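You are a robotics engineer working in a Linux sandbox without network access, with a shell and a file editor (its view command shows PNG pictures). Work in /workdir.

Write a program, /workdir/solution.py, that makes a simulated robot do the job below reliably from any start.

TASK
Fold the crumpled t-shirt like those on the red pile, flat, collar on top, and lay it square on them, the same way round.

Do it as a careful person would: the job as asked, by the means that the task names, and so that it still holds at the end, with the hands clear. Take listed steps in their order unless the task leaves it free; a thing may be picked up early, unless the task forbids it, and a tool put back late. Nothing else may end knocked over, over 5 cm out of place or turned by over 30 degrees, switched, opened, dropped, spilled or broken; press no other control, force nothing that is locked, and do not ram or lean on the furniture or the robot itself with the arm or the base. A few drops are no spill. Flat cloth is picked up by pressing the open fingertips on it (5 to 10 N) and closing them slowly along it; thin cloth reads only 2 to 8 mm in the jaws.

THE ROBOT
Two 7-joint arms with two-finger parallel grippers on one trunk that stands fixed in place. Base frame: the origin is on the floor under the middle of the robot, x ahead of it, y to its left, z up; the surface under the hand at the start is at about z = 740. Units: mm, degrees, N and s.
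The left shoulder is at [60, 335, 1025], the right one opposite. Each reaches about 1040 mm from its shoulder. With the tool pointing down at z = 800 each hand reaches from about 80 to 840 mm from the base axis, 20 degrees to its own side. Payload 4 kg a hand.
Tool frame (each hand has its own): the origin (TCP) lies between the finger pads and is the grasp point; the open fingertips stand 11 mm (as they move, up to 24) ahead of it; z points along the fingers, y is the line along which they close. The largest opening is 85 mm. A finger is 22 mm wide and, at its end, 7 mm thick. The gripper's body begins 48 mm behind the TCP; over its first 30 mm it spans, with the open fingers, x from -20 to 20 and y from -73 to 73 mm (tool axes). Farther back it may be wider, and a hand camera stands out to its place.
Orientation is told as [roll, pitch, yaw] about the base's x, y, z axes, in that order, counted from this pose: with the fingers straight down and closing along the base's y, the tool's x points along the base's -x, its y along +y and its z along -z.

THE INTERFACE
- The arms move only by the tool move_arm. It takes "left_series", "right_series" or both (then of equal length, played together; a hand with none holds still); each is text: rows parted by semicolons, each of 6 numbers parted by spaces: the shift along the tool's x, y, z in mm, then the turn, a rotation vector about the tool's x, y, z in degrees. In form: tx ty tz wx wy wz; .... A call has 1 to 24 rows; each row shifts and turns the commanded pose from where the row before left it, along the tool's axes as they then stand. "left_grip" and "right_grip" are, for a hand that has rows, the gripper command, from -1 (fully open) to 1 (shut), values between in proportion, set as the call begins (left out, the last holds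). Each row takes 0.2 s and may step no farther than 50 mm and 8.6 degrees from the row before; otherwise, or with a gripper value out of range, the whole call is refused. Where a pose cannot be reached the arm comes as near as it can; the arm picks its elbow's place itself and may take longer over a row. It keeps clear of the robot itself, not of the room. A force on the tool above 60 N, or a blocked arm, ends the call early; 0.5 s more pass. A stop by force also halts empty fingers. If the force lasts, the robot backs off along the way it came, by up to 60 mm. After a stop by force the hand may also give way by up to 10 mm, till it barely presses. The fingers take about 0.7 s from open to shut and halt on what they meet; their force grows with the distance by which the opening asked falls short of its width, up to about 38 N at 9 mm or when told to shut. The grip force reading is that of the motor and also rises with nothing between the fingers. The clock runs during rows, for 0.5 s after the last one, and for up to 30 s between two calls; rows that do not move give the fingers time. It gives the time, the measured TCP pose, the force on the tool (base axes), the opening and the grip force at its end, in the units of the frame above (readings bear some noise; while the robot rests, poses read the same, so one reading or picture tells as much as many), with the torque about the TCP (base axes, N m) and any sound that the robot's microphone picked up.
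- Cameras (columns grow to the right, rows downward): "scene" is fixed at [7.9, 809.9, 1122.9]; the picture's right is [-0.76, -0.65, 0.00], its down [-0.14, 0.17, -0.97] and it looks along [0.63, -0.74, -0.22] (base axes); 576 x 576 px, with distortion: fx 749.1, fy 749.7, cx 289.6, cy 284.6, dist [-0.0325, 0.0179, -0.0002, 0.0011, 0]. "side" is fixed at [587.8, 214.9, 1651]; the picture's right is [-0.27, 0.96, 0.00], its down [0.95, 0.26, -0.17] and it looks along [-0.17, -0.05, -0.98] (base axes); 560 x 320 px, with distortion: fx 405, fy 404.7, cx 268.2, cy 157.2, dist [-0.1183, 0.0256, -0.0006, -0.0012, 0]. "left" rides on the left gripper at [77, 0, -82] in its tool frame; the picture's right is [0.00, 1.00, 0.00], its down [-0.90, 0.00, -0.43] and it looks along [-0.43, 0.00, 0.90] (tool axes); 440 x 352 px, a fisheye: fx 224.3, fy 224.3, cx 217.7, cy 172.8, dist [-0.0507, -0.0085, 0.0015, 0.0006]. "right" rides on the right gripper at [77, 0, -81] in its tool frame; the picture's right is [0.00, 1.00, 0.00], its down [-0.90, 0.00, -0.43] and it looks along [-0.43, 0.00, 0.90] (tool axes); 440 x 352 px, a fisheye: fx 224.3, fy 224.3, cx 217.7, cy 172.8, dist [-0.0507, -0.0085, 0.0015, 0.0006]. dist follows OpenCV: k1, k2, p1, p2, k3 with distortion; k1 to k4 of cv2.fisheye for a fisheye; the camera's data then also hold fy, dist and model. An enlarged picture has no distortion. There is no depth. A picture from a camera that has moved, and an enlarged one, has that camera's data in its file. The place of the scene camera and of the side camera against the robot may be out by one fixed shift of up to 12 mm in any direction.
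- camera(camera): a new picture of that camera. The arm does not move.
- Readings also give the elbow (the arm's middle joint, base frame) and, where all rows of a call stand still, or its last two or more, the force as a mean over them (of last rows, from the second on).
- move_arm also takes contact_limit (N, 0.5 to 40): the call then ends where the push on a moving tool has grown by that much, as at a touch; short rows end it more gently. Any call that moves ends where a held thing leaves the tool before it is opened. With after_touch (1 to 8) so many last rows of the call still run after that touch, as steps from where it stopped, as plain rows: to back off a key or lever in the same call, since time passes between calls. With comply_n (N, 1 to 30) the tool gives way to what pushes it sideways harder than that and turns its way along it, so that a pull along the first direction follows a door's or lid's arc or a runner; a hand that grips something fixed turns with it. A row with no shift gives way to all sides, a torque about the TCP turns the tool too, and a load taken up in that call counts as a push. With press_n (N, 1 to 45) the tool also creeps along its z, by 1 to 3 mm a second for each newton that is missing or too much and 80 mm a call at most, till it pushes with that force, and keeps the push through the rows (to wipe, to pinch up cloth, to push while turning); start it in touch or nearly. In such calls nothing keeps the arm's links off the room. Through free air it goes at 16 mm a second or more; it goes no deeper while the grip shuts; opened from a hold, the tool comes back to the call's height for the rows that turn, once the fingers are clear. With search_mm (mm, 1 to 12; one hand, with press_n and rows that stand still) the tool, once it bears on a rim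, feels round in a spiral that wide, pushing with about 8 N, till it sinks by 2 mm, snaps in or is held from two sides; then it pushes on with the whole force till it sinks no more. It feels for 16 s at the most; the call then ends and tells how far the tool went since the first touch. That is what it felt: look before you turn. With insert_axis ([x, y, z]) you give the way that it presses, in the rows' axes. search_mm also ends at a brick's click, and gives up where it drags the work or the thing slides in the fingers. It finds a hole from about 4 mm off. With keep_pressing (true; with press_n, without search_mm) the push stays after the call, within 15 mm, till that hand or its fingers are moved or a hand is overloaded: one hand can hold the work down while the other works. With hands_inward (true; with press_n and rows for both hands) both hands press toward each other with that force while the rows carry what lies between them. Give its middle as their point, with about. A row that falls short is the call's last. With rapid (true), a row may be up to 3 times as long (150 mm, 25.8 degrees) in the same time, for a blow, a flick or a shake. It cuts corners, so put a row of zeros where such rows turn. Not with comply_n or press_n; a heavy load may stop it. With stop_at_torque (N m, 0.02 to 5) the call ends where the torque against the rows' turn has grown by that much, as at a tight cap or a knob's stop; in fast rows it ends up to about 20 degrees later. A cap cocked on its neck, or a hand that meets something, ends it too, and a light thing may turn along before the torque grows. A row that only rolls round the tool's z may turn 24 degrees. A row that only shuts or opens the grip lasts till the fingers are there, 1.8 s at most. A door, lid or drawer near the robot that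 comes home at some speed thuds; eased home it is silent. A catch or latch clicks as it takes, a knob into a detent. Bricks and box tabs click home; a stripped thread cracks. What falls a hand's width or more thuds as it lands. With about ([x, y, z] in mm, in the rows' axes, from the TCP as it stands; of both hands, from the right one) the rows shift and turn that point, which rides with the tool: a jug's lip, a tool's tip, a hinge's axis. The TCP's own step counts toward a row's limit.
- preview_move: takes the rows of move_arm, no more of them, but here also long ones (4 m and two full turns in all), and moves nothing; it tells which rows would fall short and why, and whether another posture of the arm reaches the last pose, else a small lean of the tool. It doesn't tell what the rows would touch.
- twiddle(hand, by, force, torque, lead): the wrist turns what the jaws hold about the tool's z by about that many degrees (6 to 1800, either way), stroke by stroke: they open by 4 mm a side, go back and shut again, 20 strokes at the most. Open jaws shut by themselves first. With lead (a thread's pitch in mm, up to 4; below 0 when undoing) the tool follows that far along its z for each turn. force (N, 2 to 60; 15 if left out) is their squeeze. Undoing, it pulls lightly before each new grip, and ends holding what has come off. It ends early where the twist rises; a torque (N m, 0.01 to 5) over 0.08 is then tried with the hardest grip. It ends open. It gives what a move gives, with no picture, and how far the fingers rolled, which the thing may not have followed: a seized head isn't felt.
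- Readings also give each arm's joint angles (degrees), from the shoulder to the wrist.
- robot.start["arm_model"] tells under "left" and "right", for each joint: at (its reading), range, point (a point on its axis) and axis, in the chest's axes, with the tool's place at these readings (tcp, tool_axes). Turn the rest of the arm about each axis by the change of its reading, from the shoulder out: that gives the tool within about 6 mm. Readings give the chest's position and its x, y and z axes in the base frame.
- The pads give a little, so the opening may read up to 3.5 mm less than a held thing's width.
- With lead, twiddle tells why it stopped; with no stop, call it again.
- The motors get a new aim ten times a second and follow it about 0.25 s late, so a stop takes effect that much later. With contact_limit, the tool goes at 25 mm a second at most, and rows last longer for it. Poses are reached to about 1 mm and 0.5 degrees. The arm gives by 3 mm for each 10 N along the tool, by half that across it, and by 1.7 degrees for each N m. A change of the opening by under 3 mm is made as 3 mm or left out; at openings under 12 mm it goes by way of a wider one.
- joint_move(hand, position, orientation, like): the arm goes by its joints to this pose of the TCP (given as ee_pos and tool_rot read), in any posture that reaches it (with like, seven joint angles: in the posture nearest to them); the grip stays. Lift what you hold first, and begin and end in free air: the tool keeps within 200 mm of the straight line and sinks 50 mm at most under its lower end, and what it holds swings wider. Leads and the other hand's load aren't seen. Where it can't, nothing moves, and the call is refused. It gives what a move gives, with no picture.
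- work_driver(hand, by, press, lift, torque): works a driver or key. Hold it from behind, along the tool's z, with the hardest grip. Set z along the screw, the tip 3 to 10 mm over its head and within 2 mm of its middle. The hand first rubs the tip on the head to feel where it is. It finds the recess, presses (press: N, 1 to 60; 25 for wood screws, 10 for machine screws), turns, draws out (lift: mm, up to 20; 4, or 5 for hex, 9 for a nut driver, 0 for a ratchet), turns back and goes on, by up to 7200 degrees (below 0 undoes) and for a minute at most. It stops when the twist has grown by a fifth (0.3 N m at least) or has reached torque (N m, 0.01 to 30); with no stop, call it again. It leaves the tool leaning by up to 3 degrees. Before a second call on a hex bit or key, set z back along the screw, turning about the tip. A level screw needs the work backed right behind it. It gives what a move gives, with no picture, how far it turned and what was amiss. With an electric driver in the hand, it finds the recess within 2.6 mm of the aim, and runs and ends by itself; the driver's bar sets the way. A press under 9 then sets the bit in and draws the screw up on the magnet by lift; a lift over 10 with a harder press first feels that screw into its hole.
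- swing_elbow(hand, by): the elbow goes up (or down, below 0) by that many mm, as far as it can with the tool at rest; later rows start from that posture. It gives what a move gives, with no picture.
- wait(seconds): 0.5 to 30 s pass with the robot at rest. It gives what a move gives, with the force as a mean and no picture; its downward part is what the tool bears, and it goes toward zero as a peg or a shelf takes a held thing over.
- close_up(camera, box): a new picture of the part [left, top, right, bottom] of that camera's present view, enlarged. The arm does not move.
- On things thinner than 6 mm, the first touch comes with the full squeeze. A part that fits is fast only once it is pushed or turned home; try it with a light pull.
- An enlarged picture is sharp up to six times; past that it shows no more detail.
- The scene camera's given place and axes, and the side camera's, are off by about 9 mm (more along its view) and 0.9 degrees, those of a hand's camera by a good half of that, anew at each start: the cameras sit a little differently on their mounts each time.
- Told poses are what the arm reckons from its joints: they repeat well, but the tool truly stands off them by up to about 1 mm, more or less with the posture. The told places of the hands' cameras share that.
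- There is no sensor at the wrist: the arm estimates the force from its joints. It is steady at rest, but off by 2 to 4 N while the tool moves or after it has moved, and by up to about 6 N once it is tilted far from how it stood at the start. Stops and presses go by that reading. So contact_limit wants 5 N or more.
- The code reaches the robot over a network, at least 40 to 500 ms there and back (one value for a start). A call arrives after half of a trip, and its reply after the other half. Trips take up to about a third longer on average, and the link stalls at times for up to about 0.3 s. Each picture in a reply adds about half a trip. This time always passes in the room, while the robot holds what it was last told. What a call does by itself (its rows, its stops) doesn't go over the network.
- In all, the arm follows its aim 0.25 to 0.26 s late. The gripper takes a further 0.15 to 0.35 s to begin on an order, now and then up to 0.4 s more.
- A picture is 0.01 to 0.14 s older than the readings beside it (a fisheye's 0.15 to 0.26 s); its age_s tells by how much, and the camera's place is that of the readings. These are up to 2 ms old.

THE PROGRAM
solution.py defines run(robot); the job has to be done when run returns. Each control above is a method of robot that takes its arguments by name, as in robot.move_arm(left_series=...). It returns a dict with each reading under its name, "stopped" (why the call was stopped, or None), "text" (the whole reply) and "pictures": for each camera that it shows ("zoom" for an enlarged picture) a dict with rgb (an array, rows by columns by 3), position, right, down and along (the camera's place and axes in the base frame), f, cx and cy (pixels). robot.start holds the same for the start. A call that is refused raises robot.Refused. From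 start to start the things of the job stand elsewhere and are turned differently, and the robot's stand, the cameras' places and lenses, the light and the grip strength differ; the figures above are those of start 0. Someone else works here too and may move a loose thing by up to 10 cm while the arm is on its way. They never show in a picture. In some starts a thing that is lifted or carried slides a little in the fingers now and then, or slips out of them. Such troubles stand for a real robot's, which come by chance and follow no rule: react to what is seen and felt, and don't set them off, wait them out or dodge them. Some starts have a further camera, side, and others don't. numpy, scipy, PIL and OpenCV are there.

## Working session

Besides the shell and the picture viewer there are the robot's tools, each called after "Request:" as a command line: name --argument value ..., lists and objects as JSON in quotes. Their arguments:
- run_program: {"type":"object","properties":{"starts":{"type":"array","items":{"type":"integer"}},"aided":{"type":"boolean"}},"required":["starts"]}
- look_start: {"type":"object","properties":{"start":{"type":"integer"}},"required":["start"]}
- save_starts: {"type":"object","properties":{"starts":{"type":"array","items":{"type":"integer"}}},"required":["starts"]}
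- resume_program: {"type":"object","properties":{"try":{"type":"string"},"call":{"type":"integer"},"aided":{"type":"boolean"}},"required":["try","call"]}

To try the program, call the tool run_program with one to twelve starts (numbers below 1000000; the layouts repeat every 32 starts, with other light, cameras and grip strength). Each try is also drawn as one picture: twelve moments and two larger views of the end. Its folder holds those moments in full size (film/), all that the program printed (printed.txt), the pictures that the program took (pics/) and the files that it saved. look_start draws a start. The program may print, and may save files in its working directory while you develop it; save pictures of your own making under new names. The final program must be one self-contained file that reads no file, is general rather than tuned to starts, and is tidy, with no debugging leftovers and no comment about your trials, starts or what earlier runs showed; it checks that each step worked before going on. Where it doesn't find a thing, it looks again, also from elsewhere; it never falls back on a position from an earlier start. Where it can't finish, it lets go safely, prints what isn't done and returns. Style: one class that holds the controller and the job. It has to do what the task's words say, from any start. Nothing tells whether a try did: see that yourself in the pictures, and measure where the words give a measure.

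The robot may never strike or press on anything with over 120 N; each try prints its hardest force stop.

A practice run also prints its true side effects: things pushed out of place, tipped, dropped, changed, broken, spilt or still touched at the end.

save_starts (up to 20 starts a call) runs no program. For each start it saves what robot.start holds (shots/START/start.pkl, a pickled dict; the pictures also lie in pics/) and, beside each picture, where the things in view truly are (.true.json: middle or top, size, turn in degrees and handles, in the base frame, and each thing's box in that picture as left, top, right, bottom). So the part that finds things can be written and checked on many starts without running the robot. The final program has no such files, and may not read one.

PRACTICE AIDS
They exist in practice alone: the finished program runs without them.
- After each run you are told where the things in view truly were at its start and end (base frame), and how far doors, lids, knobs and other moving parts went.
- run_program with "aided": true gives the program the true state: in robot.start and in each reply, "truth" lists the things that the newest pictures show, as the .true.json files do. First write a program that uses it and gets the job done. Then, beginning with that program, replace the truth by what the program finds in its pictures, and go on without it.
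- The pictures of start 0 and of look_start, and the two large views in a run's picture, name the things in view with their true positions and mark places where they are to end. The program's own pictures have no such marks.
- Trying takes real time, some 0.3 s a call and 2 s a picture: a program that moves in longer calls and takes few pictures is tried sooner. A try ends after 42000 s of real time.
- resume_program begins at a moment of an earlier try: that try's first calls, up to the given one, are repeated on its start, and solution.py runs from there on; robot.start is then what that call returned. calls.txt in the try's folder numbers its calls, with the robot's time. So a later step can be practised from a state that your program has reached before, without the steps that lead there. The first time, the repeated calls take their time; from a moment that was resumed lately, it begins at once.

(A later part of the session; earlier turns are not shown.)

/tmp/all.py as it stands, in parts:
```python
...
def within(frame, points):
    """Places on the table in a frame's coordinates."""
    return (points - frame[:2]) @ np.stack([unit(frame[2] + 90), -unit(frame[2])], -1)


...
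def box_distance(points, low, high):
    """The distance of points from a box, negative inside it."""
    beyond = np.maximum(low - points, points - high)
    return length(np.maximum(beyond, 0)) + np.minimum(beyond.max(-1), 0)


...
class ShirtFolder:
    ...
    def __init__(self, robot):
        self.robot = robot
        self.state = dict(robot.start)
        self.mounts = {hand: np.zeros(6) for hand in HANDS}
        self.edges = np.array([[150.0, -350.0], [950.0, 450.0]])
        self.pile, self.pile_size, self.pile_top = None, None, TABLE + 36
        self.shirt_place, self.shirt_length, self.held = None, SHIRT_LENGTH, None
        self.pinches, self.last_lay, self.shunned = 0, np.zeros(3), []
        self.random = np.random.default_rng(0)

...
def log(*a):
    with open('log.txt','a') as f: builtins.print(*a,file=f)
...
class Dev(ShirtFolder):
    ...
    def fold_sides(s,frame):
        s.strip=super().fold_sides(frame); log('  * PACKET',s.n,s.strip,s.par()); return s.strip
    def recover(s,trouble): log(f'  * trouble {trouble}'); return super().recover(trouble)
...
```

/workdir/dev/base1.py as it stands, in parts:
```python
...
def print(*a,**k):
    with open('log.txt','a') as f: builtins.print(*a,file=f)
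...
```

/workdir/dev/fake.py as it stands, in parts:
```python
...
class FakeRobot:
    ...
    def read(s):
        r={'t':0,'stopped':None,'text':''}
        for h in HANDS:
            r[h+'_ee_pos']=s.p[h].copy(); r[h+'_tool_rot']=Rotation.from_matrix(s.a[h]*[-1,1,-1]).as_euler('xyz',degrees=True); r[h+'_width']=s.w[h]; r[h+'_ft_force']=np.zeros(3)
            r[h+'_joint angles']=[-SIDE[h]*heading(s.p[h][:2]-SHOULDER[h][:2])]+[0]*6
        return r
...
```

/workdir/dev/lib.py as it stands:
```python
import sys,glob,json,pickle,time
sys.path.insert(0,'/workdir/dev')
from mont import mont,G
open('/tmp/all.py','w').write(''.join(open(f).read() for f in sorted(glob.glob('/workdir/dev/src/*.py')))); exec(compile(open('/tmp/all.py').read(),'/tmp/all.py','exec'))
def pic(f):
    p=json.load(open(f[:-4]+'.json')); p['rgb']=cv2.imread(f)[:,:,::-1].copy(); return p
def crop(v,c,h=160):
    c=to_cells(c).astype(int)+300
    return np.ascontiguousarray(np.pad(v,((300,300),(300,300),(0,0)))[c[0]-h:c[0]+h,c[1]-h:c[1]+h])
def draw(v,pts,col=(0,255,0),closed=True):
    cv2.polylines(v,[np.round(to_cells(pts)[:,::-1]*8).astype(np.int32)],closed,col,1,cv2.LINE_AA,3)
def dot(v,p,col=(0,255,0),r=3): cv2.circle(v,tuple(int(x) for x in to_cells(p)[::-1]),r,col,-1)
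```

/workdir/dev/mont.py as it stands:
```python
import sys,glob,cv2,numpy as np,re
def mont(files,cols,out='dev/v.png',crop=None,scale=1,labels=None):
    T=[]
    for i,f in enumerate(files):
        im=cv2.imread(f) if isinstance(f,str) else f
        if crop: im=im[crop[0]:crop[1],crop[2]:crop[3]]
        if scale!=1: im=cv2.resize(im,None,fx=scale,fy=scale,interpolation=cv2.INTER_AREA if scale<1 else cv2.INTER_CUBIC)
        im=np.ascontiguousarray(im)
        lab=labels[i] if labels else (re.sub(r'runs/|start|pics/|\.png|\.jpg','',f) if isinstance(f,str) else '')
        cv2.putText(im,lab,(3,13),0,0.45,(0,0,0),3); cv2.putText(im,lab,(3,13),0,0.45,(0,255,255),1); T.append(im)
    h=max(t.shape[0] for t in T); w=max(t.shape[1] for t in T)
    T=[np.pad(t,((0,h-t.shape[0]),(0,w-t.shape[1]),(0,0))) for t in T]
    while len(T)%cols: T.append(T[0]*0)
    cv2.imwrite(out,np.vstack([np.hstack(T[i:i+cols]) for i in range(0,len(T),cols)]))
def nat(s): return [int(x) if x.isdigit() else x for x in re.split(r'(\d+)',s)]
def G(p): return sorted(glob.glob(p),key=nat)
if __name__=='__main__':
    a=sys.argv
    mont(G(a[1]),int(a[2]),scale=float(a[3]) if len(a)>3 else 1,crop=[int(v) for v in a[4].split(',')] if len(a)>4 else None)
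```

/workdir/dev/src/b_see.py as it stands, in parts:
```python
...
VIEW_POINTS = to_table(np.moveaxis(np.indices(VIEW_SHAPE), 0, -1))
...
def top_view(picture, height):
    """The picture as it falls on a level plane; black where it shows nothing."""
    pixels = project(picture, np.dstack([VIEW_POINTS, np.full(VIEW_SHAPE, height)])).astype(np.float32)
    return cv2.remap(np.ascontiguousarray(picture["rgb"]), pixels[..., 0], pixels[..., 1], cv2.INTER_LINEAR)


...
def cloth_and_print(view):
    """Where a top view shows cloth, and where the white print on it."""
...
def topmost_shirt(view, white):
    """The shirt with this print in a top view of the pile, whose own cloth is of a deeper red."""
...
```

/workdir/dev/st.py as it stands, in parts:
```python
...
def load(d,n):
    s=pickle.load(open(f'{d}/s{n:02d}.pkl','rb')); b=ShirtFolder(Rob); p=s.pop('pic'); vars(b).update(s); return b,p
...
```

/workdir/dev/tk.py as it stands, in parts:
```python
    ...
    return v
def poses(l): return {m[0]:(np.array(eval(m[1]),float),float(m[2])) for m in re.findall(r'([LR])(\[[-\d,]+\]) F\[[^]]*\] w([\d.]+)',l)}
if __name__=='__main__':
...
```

```bash
cd /workdir; grep -h -B3 -A3 "trouble the arm stopped in row . (.* hand): the held" runs/029_*/log.txt | cut -c1-330; grep -h -B2 -A8 "trouble the cloth slipped" runs/029_*/log.txt | cut -c1-230
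```

```text
[ 3364] #166 t=505.8 hang_and_lay>smooth_down>grip 1r  L[396,-109,747,-99,-1,-3] F[0.6,-0.4,-1.5] w44.4 q[54,52,4,79,-5,52,51] R[347,-394,744,-102,21,-3] F[-1.6,-0.6,0.3] w43.9 q[10,36,3,129,36,30,-143]
[ 3387] #167 t=508.1 lay_flat>hang_and_lay>smooth_down 1r  L[371,-105,740,-99,-1,-2] F[3.3,-0.5,11.2] w44.9 q[56,50,4,85,-5,47,49] R[319,-389,740,-102,21,-3] F[1.2,-1.0,10.4] w45.3 q[15,36,6,134,38,25,-148]
[ 3397] #168 t=509.3 hang_and_lay>smooth_down>leave 2r stopped in row 2 (left hand): the held thing left the tool; the commanded pose is now the  L[364,-100,801,-99,-1,-4] F[0.3,-1.0,-0.8] w46.5 q[55,45,3,82,-5,57,49] R[314,-390,806,-102,21,-4] F[-2.2,-0.7,0.4] w43.9 q[10,25,0,131,29,39,-136]
  * trouble the arm stopped in row 2 (left hand): the held thing left the tool; the commanded pose is now the measured one
[ 3398] #169 t=510.1 recover>let_go>grip 1r  L[364,-100,801,-99,-1,-4] F[1.1,-0.8,-0.1] w43.7 q[55,45,3,82,-5,57,49] R[314,-389,806,-102,21,-4] F[-2.1,-0.8,0.2] w43.9 q[10,25,0,131,29,40,-136]
[ 3399] #170 t=512.0 recover>let_go>rise 3r  L[364,-100,910,-99,-1,-4] F[0.5,-1.0,-1.1] w43.7 q[55,37,3,74,-3,72,48]
[ 3400] #171 t=513.3 recover>let_go>rise 3r  R[314,-390,910,-102,21,-4] F[-1.0,-0.1,-0.6] w43.9 q[8,10,-2,123,21,60,-124]
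--
[ 5628] #286 t=650.2 hang_and_lay>smooth_down>grip 1r  L[531,214,745,-79,1,0] F[1.9,0.2,1.3] w44.3 q[16,44,4,99,-6,37,70] R[587,-100,745,117,0,0] F[1.5,0.0,1.0] w43.9 q[25,53,3,77,-2,50,95]
[ 5657] #287 t=652.0 lay_flat>hang_and_lay>smooth_down 1r  L[560,219,740,-79,0,0] F[-1.3,-1.4,11.6] w45.7 q[15,47,4,92,-5,41,71] R[614,-96,740,117,0,1] F[-3.3,0.4,10.7] w45.4 q[24,56,2,69,-2,55,96]
[ 5674] #288 t=653.2 hang_and_lay>smooth_down>leave 2r stopped in row 2 (right hand): the held thing left the tool; the commanded pose is now the L[560,220,805,-79,0,0] F[0.9,0.9,0.7] w44.3 q[15,41,5,90,-4,49,69] R[615,-96,804,116,0,0] F[0.2,0.6,1.7] w43.9 q[24,51,2,69,-2,60,94]
  * trouble the arm stopped in row 2 (right hand): the held thing left the tool; the commanded pose is now the measured one
[ 5676] #289 t=654.0 recover>let_go>grip 1r  L[560,220,805,-78,0,0] F[0.9,0.8,0.7] w44.3 q[15,41,5,90,-4,49,69] R[615,-96,804,116,0,0] F[-0.1,0.8,2.1] w43.9 q[24,51,2,68,-2,60,94]
[ 5677] #290 t=655.2 recover>let_go>rise 3r  L[560,221,910,-79,0,0] F[1.4,-0.4,-0.2] w44.3 q[15,33,4,83,-2,65,68]
[ 5677] #291 t=656.5 recover>let_go>rise 3r  R[615,-97,911,116,0,0] F[-0.7,1.5,0.2] w43.9 q[23,45,1,60,-1,75,94]
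--
[  832] #55 t=112.5 pinch>pinch>grip 1r  L[578,568,744,-60,0,0] F[-1.0,-1.1,6.9] w6.5 q[-23,52,3,79,-3,49,88] R[444,185,745,105,1,0] F[2.0,-1.5,6.3] w4.7 q[54,60,3,59,-3,60,54]
[  937] #56 t=116.4 take_step>spread>hang_and_lay 12r  L[357,577,1099,-50,0,0] F[-1.1,-0.7,0.2] w4.3 q[-34,10,7,82,-1,89,91] R[288,197,1098,110,3,2] F[0.2,-1.1,0.7] w4.0 q[64,40,0,34,-4,106,45]
[  991] #57 t=118.7 take_step>spread>hang_and_lay 1r stopped in row 1 (right hand): the held thing left the tool; the commanded pose is now the L[361,608,1103,-51,0,0] F[0.1,-0.2,-1.4] w4.3 q[-37,13,8,77,-2,90,95] R[282,165,1103,114,0,3] F[-0.4,-1.6,1.0] w3.1 q[65,36,2,41,-3,105,49]
  * trouble the arm stopped in row 1 (right hand): the held thing left the tool; the commanded pose is now the measured one
[ 1035] #58 t=121.4 recover>let_go>grip 1r  R[281,166,1103,114,0,3] F[0.6,-1.6,1.2] w45.3 q[65,36,2,41,-3,105,49]
[ 1107] #59 t=126.7 recover>let_go>unwind 0r  R[429,-617,1020,-30,0,0] F[0.5,-1.9,1.2] w45.3 q[-34,22,7,79,-3,79,10]
[ 1187] #60 t=133.0 let_go>put_down>unwind 0r  L[532,293,1210,-5,7,0] F[-0.1,0.5,0.0] w4.3 q[10,20,10,48,-4,106,3]
[ 1392] #73 t=157.7 take_step>spread>hang_and_lay 14r  L[298,507,1100,-31,0,0] F[-0.5,2.6,-1.4] w3.6 q[-29,-3,7,95,0,88,68] R[297,204,1099,73,1,-6] F[-1.0,0.8,-0.5] w3.6 q[72,40,9,35,-1,104,8]
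[ 1473] #74 t=161.3 take_step>spread>hang_and_lay 2r stopped in row 2 (right hand): the held thing left the tool; the commanded pose is now the L[296,582,1103,-31,0,0] F[-0.2,3.0,0.1] w3.6 q[-34,4,13,88,-1,89,79] R[295,130,1102,72
  * trouble the cloth slipped from the fingers
[ 1519] #75 t=163.5 recover>let_go>grip 1r  R[294,130,1102,72,2,-6] F[-1.8,0.1,-0.7] w45.3 q[72,27,11,57,0,94,10]
[ 1601] #76 t=168.9 recover>let_go>unwind 0r  R[430,-564,1020,-30,0,0] F[-0.1,0.8,-0.7] w45.3 q[-31,18,3,85,-1,77,4]
[ 1686] #77 t=173.5 let_go>put_down>unwind 0r  L[533,265,1209,-9,7,0] F[-0.9,2.7,-1.4] w3.6 q[11,20,7,46,-3,106,3]
      plan ['left'] 0.3 0.0
[ 1783] #78 t=179.4 put_down>draw_out>lay_down 19r  L[647,489,794,-8,6,-2] F[-0.3,2.7,0.6] w3.6 q[-11,50,13,74,-17,54,36]
[ 1828] #79 t=182.9 put_down>draw_out>lay_down 2r  L[678,527,746,-8,4,-1] F[-0.4,0.1,2.4] w3.6 q[-13,59,13,62,-16,58,36]
[ 1853] #80 t=185.1 draw_out>lay_down>grip 1r  L[679,527,745,-8,4,-1] F[-0.1,1.1,0.3] w31.5 q[-13,60,13,62,-16,58,36]
[ 1862] #81 t=186.2 draw_out>lay_down>leave 2r  L[684,536,809,-8,3,-1] F[-2.0,3.4,-1.0] w31.5 q[-14,57,14,55,-15,67,35]
--
[ 5838] #269 t=742.6 take_step>lay_flat>hang_and_lay 1r  L[640,93,1182,12,17,-9] F[-0.3,1.5,-1.5] w2.4 q[23,32,-2,36,4,93,-36] R[414,53,1183,44,7,0] F[-2.0,-0.7,0.0] w3.6 q[53,27,12,41,-6,106,0]
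[ 5862] #270 t=744.6 take_step>lay_flat>hang_and_lay 1r stopped in row 1 (right hand): the held thing left the tool; the commanded pose is now the L[675,99,1184,12,18,-11] F[-1.7,2.4,-2.0] w2.4 q[21,38,-2,25,2,96,-34] R[381,47,118
  * trouble the cloth slipped from the fingers
[ 5876] #271 t=746.3 recover>let_go>grip 1r  R[381,48,1183,42,6,-5] F[0.1,0.2,1.0] w44.7 q[59,24,13,46,0,105,-5]
[ 5926] #272 t=751.1 recover>let_go>unwind 0r  R[430,-564,1020,-30,0,0] F[-0.7,0.1,-1.3] w44.7 q[-29,18,4,85,-2,77,4]
[ 5960] #273 t=753.8 let_go>put_down>unwind 0r  L[532,266,1210,-8,7,0] F[0.0,2.1,-3.2] w2.4 q[12,20,8,47,-4,106,3]
      plan ['left'] 0.3 0.0
[ 6015] #274 t=758.9 put_down>draw_out>lay_down 19r  L[646,490,793,-8,5,-2] F[-1.1,1.9,-0.4] w2.4 q[-11,50,12,74,-17,54,36]
[ 6053] #275 t=762.3 put_down>draw_out>lay_down 2r  L[678,526,745,-8,3,-1] F[0.0,1.5,0.8] w2.4 q[-13,60,13,61,-16,58,36]
[ 6068] #276 t=763.7 draw_out>lay_down>grip 1r  L[677,526,745,-8,3,-1] F[0.4,2.0,-1.1] w32.4 q[-13,60,13,61,-16,58,36]
[ 6075] #277 t=764.8 draw_out>lay_down>leave 2r  L[686,536,810,-8,3,0] F[0.1,1.1,-2.2] w32.4 q[-14,56,14,55,-14,67,35]
--
[  289] #40 t=76.6 pinch>pinch>grip 1r  L[621,176,744,45,3,0] F[-0.9,0.3,7.3] w3.2 q[19,52,5,78,-2,48,-59]
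[  323] #41 t=82.8 take_step>draw_out>lay_down 24r  L[483,195,1014,45,5,-5] F[-0.5,0.3,-0.5] w0.0 q[19,14,0,92,2,68,-64]
  * trouble the cloth slipped from the fingers
[  325] #42 t=85.2 recover>let_go>grip 1r  L[482,194,1013,45,5,-5] F[0.2,0.7,-0.8] w44.4 q[19,14,0,92,2,67,-65] R[430,-620,1020,-30,0,0] F[0.2,-0.2,1.8] w45.2 q[-33,22,8,79,-4,79,12]
[  326] #43 t=87.3 let_go>park>travel 4r  L[429,621,1019,30,0,0] F[0.9,0.5,-0.1] w44.8 q[-29,23,15,78,-6,80,14] R[430,-619,1020,-30,0,0] F[-0.2,-1.2,1.7] w45.2 q[-32,23,8,78,-3,80,11]
[  328] #44 t=89.7 look>look>travel 8r  L[564,83,1178,-26,18,0] F[-0.3,0.0,-1.3] w85.2 q[20,22,-11,53,6,88,-3] R[430,-620,1019,-30,0,0] F[1.6,-0.2,2.9] w85.2 q[-33,22,8,79,-4,78,11]
   truth {'centre': [605.0, 63.0, 763.0], 'corners': [[507.0, 126.0, 746.0], [525.0, 3.0, 773.0], [682.0, -54.0, 743.0], [653.0, 176.0, 742.0]], 'top_z': 808.0, 'own_corners': [[621.0, 49.0, 741.0], [603.0, 114.0, 741.0], [591.0, 
  * SEE 2 at call 46 area 35076 print 0
      plan ['left'] 0.7 0.0
  * OP draw_out [584. -85. -70.] t2 a58 l15
[  334] #47 t=94.5 approach>park>travel 6r  L[431,619,1019,30,0,0] F[-1.2,0.9,-0.6] w85.2 q[-28,23,15,79,-6,79,14] R[431,-620,1020,-30,0,0] F[1.5,-1.8,1.6] w85.2 q[-32,23,8,78,-3,80,11]
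--
[ 1307] #73 t=153.6 take_step>spread>hang_and_lay 15r  L[289,605,1099,-29,0,0] F[2.9,-1.3,1.0] w4.0 q[-32,6,21,86,-2,88,82] R[356,236,1101,93,16,-15] F[-0.7,0.1,0.0] w3.2 q[70,29,9,57,0,73,32]
[ 1329] #74 t=155.8 take_step>spread>hang_and_lay 1r stopped in row 1 (right hand): the held thing left the tool; the commanded pose is now the L[283,642,1103,-29,0,0] F[1.3,-0.9,-0.4] w4.0 q[-36,9,23,82,-4,89,87] R[361,199,1104,9
  * trouble the cloth slipped from the fingers
[ 1342] #75 t=157.2 recover>let_go>grip 1r  R[361,199,1104,92,16,-15] F[0.9,1.6,0.5] w44.8 q[68,25,9,63,0,71,34]
[ 1411] #76 t=162.1 recover>let_go>unwind 0r  R[430,-432,1020,-30,0,0] F[1.1,-1.8,2.6] w44.8 q[-24,12,-10,94,2,74,-17]
[ 1516] #77 t=167.9 let_go>put_down>unwind 0r  L[532,450,1210,14,8,0] F[2.4,-0.5,-0.5] w4.0 q[-9,22,10,45,-5,106,4]
      plan ['left'] 0.4 0.0
[ 1602] #78 t=173.4 put_down>draw_out>lay_down 22r  L[505,565,791,14,4,-3] F[2.8,-0.2,1.2] w4.0 q[-23,39,12,97,-18,42,32]
[ 1683] #79 t=176.7 put_down>draw_out>lay_down 2r  L[521,612,746,14,3,-1] F[0.9,-0.3,3.7] w4.0 q[-25,48,13,89,-17,43,32]
[ 1714] #80 t=178.1 draw_out>lay_down>grip 1r  L[521,612,746,14,3,-1] F[1.0,0.0,3.3] w32.0 q[-25,48,13,89,-17,43,32]
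[ 1733] #81 t=179.1 draw_out>lay_down>leave 2r  L[526,623,811,14,3,-1] F[2.0,-0.3,0.4] w32.0 q[-25,43,15,85,-15,52,30]
--
[  256] #39 t=62.0 pinch>pinch>grip 1r  L[414,492,743,90,3,0] F[-2.1,0.6,7.3] w4.8 q[-31,38,-12,118,23,26,-90]
[  283] #40 t=63.2 take_step>draw_out>lay_down 24r stopped in row 3 (left hand): the held thing left the tool; the commanded pose is now the  L[439,447,839,90,4,-1] F[-1.3,-0.1,-0.4] w0.0 q[-28,26,-18,114,18,41,-92]
  * trouble the cloth slipped from the fingers
[  284] #41 t=64.5 recover>let_go>grip 1r  L[440,447,839,90,4,-1] F[-0.3,0.0,-0.9] w45.2 q[-28,26,-18,113,18,41,-92] R[430,-474,1020,-30,0,0] F[0.8,0.8,-0.3] w44.8 q[-70,30,-76,91,29,82,-39]
[  284] #42 t=65.5 recover>let_go>rise 2r  L[439,447,911,90,4,-1] F[-0.8,0.0,-1.2] w45.2 q[-30,19,-20,108,13,53,-87]
[  286] #43 t=68.0 let_go>park>travel 4r  L[432,619,1019,30,0,0] F[-0.9,0.2,-0.6] w45.2 q[-76,41,-75,77,39,90,-25] R[430,-474,1020,-30,0,0] F[0.5,0.8,-0.3] w44.8 q[-70,30,-76,91,29,82,-39]
[  288] #44 t=70.6 look>look>travel 6r  L[425,386,1181,8,18,0] F[-0.1,-1.0,-1.1] w85.2 q[-95,20,-115,84,26,88,-24] R[430,-474,1020,-30,0,0] F[0.1,0.6,-1.3] w84.8 q[-69,30,-76,91,29,82,-38]
   truth {'centre': [473.0, 391.0, 764.0], 'corners': [[355.0, 386.0, 746.0], [440.0, 296.0, 772.0], [602.0, 340.0, 744.0], [449.0, 511.0, 742.0]], 'top_z': 810.0, 'own_corners': [[492.0, 390.0, 741.0], [441.0, 430.0, 741.0], [410
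  * SEE 2 at call 46 area 36020 print 0
      plan ['left'] 0.5 0.1
  * OP draw_out [438. 236. -70.] t2 a66 l0
--
[ 4403] #224 t=491.6 take_step>spread>hang_and_lay 11r  L[297,196,1101,12,0,0] F[1.2,-0.3,1.4] w6.1 q[-5,-6,-30,97,-3,88,-37] R[297,-95,1100,87,0,0] F[0.6,1.2,0.2] w5.0 q[20,4,-26,89,2,88,41]
[ 4433] #225 t=494.4 take_step>spread>hang_and_lay 2r stopped in row 2 (right hand): the held thing left the tool; the commanded pose is now the L[296,254,1103,12,0,0] F[1.9,-1.1,0.5] w6.1 q[-9,-9,-21,99,-4,89,-24] R[296,-153,1102
  * trouble the cloth slipped from the fingers
[ 4448] #226 t=496.0 recover>let_go>grip 1r  R[296,-153,1102,87,0,0] F[0.6,1.6,1.2] w44.6 q[14,-2,-21,94,-1,88,52]
[ 4474] #227 t=499.1 recover>let_go>unwind 0r  R[430,-620,1020,-30,0,0] F[3.8,0.7,0.1] w44.3 q[-34,22,7,78,-3,79,11]
[ 4499] #228 t=501.6 let_go>put_down>unwind 0r  L[432,280,1210,-8,3,0] F[0.7,-0.3,-0.6] w6.1 q[8,8,0,63,0,106,1]
      plan ['left'] 0.4 0.0
[ 4565] #229 t=507.9 put_down>draw_out>lay_down 20r  L[652,304,793,-8,4,-3] F[0.5,-0.6,0.3] w6.1 q[-1,48,-2,77,-3,52,9]
[ 4621] #230 t=511.3 put_down>draw_out>lay_down 2r  L[696,328,748,-8,3,-1] F[-0.1,-0.7,6.2] w6.1 q[-1,58,-1,64,-2,55,10]
[ 4667] #231 t=514.3 draw_out>lay_down>grip 1r  L[696,329,748,-8,3,-1] F[0.8,0.5,1.5] w32.0 q[-1,58,-1,64,-2,56,10]
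[ 4678] #232 t=515.4 draw_out>lay_down>leave 2r  L[705,336,806,-8,2,-1] F[1.5,-0.4,-0.2] w32.0 q[-1,55,0,59,-1,64,9]
```

```bash
cd /workdir; cat > dev/sz.py <<'E'
from lib import *
import re
for d in G(sys.argv[1]):
    L=open(d+'/log.txt').read().split('\n'); k=0
    for i,l in enumerate(L):
        if '* PACKET' in l: strip=L[i-1][L[i-1].index('{'):L[i-1].index('print')]
        if 'OP stack' in l: w=''
        if '>grip' in l and 'pinch' in l: w=re.findall(r' w([\d.]+)',l) if len(re.findall(r' w([\d.]+)',l))==2 else w
        if '* FINAL' in l:
            k+=1; s=pickle.load(open(f'{d}/final{k}.pkl','rb')); p=s['shots'][0]; view=top_view(p,s['pile_top']+15)
            white=cloth_and_print(view)[1]&(box_distance(within(s['pile'],VIEW_POINTS),np.array([-95,0]),np.array([95,225]))<0)
            shirt=topmost_shirt(view,white); o=within(s['pile'],VIEW_POINTS[shirt]); 
            ws=[int(np.ptp(o[(o[:,1]>a)&(o[:,1]<a+25),0])) for a in (35,100,180)]
            c=np.array(s['truth']['corners'])[:,:2] if s['truth'] else np.zeros((1,2)); c=within(s['pile'],c)
            print(d[9:],k,l[l.index('par')+4:],strip[:34],w,'w',ws,'x',o[:,0].min().round(),o[:,0].max().round(),'y',o[:,1].min().round(),o[:,1].max().round(),'pile',s['pile_size'].round(),'top',s['truth'] and s['truth']['top_z']-782,'worst',round(max(s['r'].values()),2))
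E
python3 dev/sz.py 'runs/029_*'
```

```text
Traceback (most recent call last):
  File "/workdir/dev/sz.py", line 8, in <module>
    if '>grip' in l and 'pinch' in l: w=re.findall(r' w([\d.]+)',l) if len(re.findall(r' w([\d.]+)',l))==2 else w
                                                                                                                ^
NameError: name 'w' is not defined
```

```bash
cd /workdir; sed -i "s/; k=0$/; k=0; w=''/" dev/sz.py; python3 dev/sz.py 'runs/029_*'
```

```text
start32 1 t2 a58 l0 {-1: 84, 1: 85} len 424 body [1.   ['7.2', '8.1'] w [193, 183, 168] x -97.0 97.0 y -7.0 225.0 pile [177. 218.] top 41.0 worst 0.55
start32 2 t2 a66 l15 {1: 85, -1: 82} len 423 body [1.1  ['7.2', '8.1'] w [199, 191, 175] x -103.0 99.0 y -10.0 221.0 pile [177. 218.] top 40.0 worst 0.75
start33 1 t2 a66 l0 {-1: 80, 1: 89} len 433 body [ 2.7 ['7.2', '8.4'] w [204, 195, 181] x -105.0 100.0 y 3.0 236.0 pile [178. 219.] top 48.0 worst 0.8
start33 2 t2 a58 l15 {-1: 85, 1: 82} len 434 body [1.4  ['6.4', '7.2'] w [205, 203, 183] x -103.0 104.0 y 3.0 233.0 pile [178. 219.] top 42.0 worst 1.06
start34 1 t2 a58 l15 {-1: 83, 1: 88} len 437 body [1.1  ['8.0', '7.6'] w [196, 187, 171] x -101.0 95.0 y 2.0 223.0 pile [177. 218.] top 39.0 worst 0.7
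start34 2 t2 a66 l0 {-1: 79, 1: 92} len 430 body [1.2  ['7.2', '4.8'] w [205, 199, 172] x -110.0 99.0 y -1.0 229.0 pile [177. 218.] top 48.0 worst 1.19
start36 1 t2 a58 l0 {-1: 64, 1: 93} len 423 body [ 1.6 ['4.3', '8.0'] w [206, 199, 182] x -119.0 87.0 y -4.0 241.0 pile [178. 221.] top 56.0 worst 1.32
start36 2 t2 a66 l15 {-1: 80, 1: 85} len 428 body [2.2  ['4.8', '5.2'] w [209, 189, 170] x -107.0 103.0 y -4.0 226.0 pile [178. 221.] top 45.0 worst 1.04
start38 1 t2 a58 l15 {-1: 86, 1: 94} len 442 body [1.1  ['8.0', '8.0'] w [199, 192, 176] x -99.0 102.0 y -1.0 222.0 pile [176. 218.] top 35.0 worst 0.76
start38 2 t2 a66 l0 {-1: 83, 1: 88} len 441 body [1.   ['6.8', '6.8'] w [212, 202, 175] x -111.0 103.0 y 4.0 229.0 pile [176. 218.] top 47.0 worst 1.42
start39 1 t2 a66 l15 {1: 79, -1: 91} len 439 body [1.8  ['7.9', '6.5'] w [202, 189, 167] x -104.0 99.0 y 4.0 228.0 pile [176. 217.] top 46.0 worst 0.85
start41 1 t2 a66 l0 {1: 86, -1: 80} len 423 body [ 1.5 ['4.4', '6.8'] w [207, 203, 178] x -101.0 108.0 y -11.0 236.0 pile [179. 221.] top 54.0 worst 1.48
start41 2 t2 a58 l15 {1: 87, -1: 79} len 430 body [ 1.3 ['7.6', '7.2'] w [204, 194, 177] x -102.0 104.0 y -6.0 234.0 pile [179. 221.] top 40.0 worst 1.0
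start42 1 t2 a58 l15 {1: 83, -1: 89} len 430 body [ 1.1 ['7.6', '7.6'] w [194, 182, 172] x -101.0 93.0 y -5.0 227.0 pile [178. 220.] top 41.0 worst 0.64
start47 1 t2 a66 l15 {1: 90, -1: 86} len 437 body [ 1.3 ['7.1', '6.5'] w [210, 217, 184] x -113.0 107.0 y -9.0 229.0 pile [181. 223.] top 36.0 worst 1.78
start47 2 t2 a58 l0 {1: 96, -1: 92} len 432 body [1.6  ['7.8', '8.4'] w [217, 214, 197] x -118.0 102.0 y -7.0 245.0 pile [181. 223.] top 45.0 worst 1.52
start51 1 t2 a66 l15 {-1: 80, 1: 88} len 435 body [ 1.  ['4.3', '7.2'] w [202, 187, 175] x -109.0 93.0 y 1.0 228.0 pile [177. 217.] top 48.0 worst 0.92
start51 2 t2 a58 l0 {-1: 80, 1: 85} len 434 body [1.9  ['7.2', '6.5'] w [193, 187, 168] x -105.0 90.0 y -0.0 224.0 pile [177. 217.] top 49.0 worst 1.35
start55 1 t2 a66 l15 {-1: 84, 1: 91} len 444 body [1.2  ['7.7', '6.4'] w [196, 191, 176] x -96.0 101.0 y 5.0 222.0 pile [174. 215.] top 45.0 worst 0.71
```

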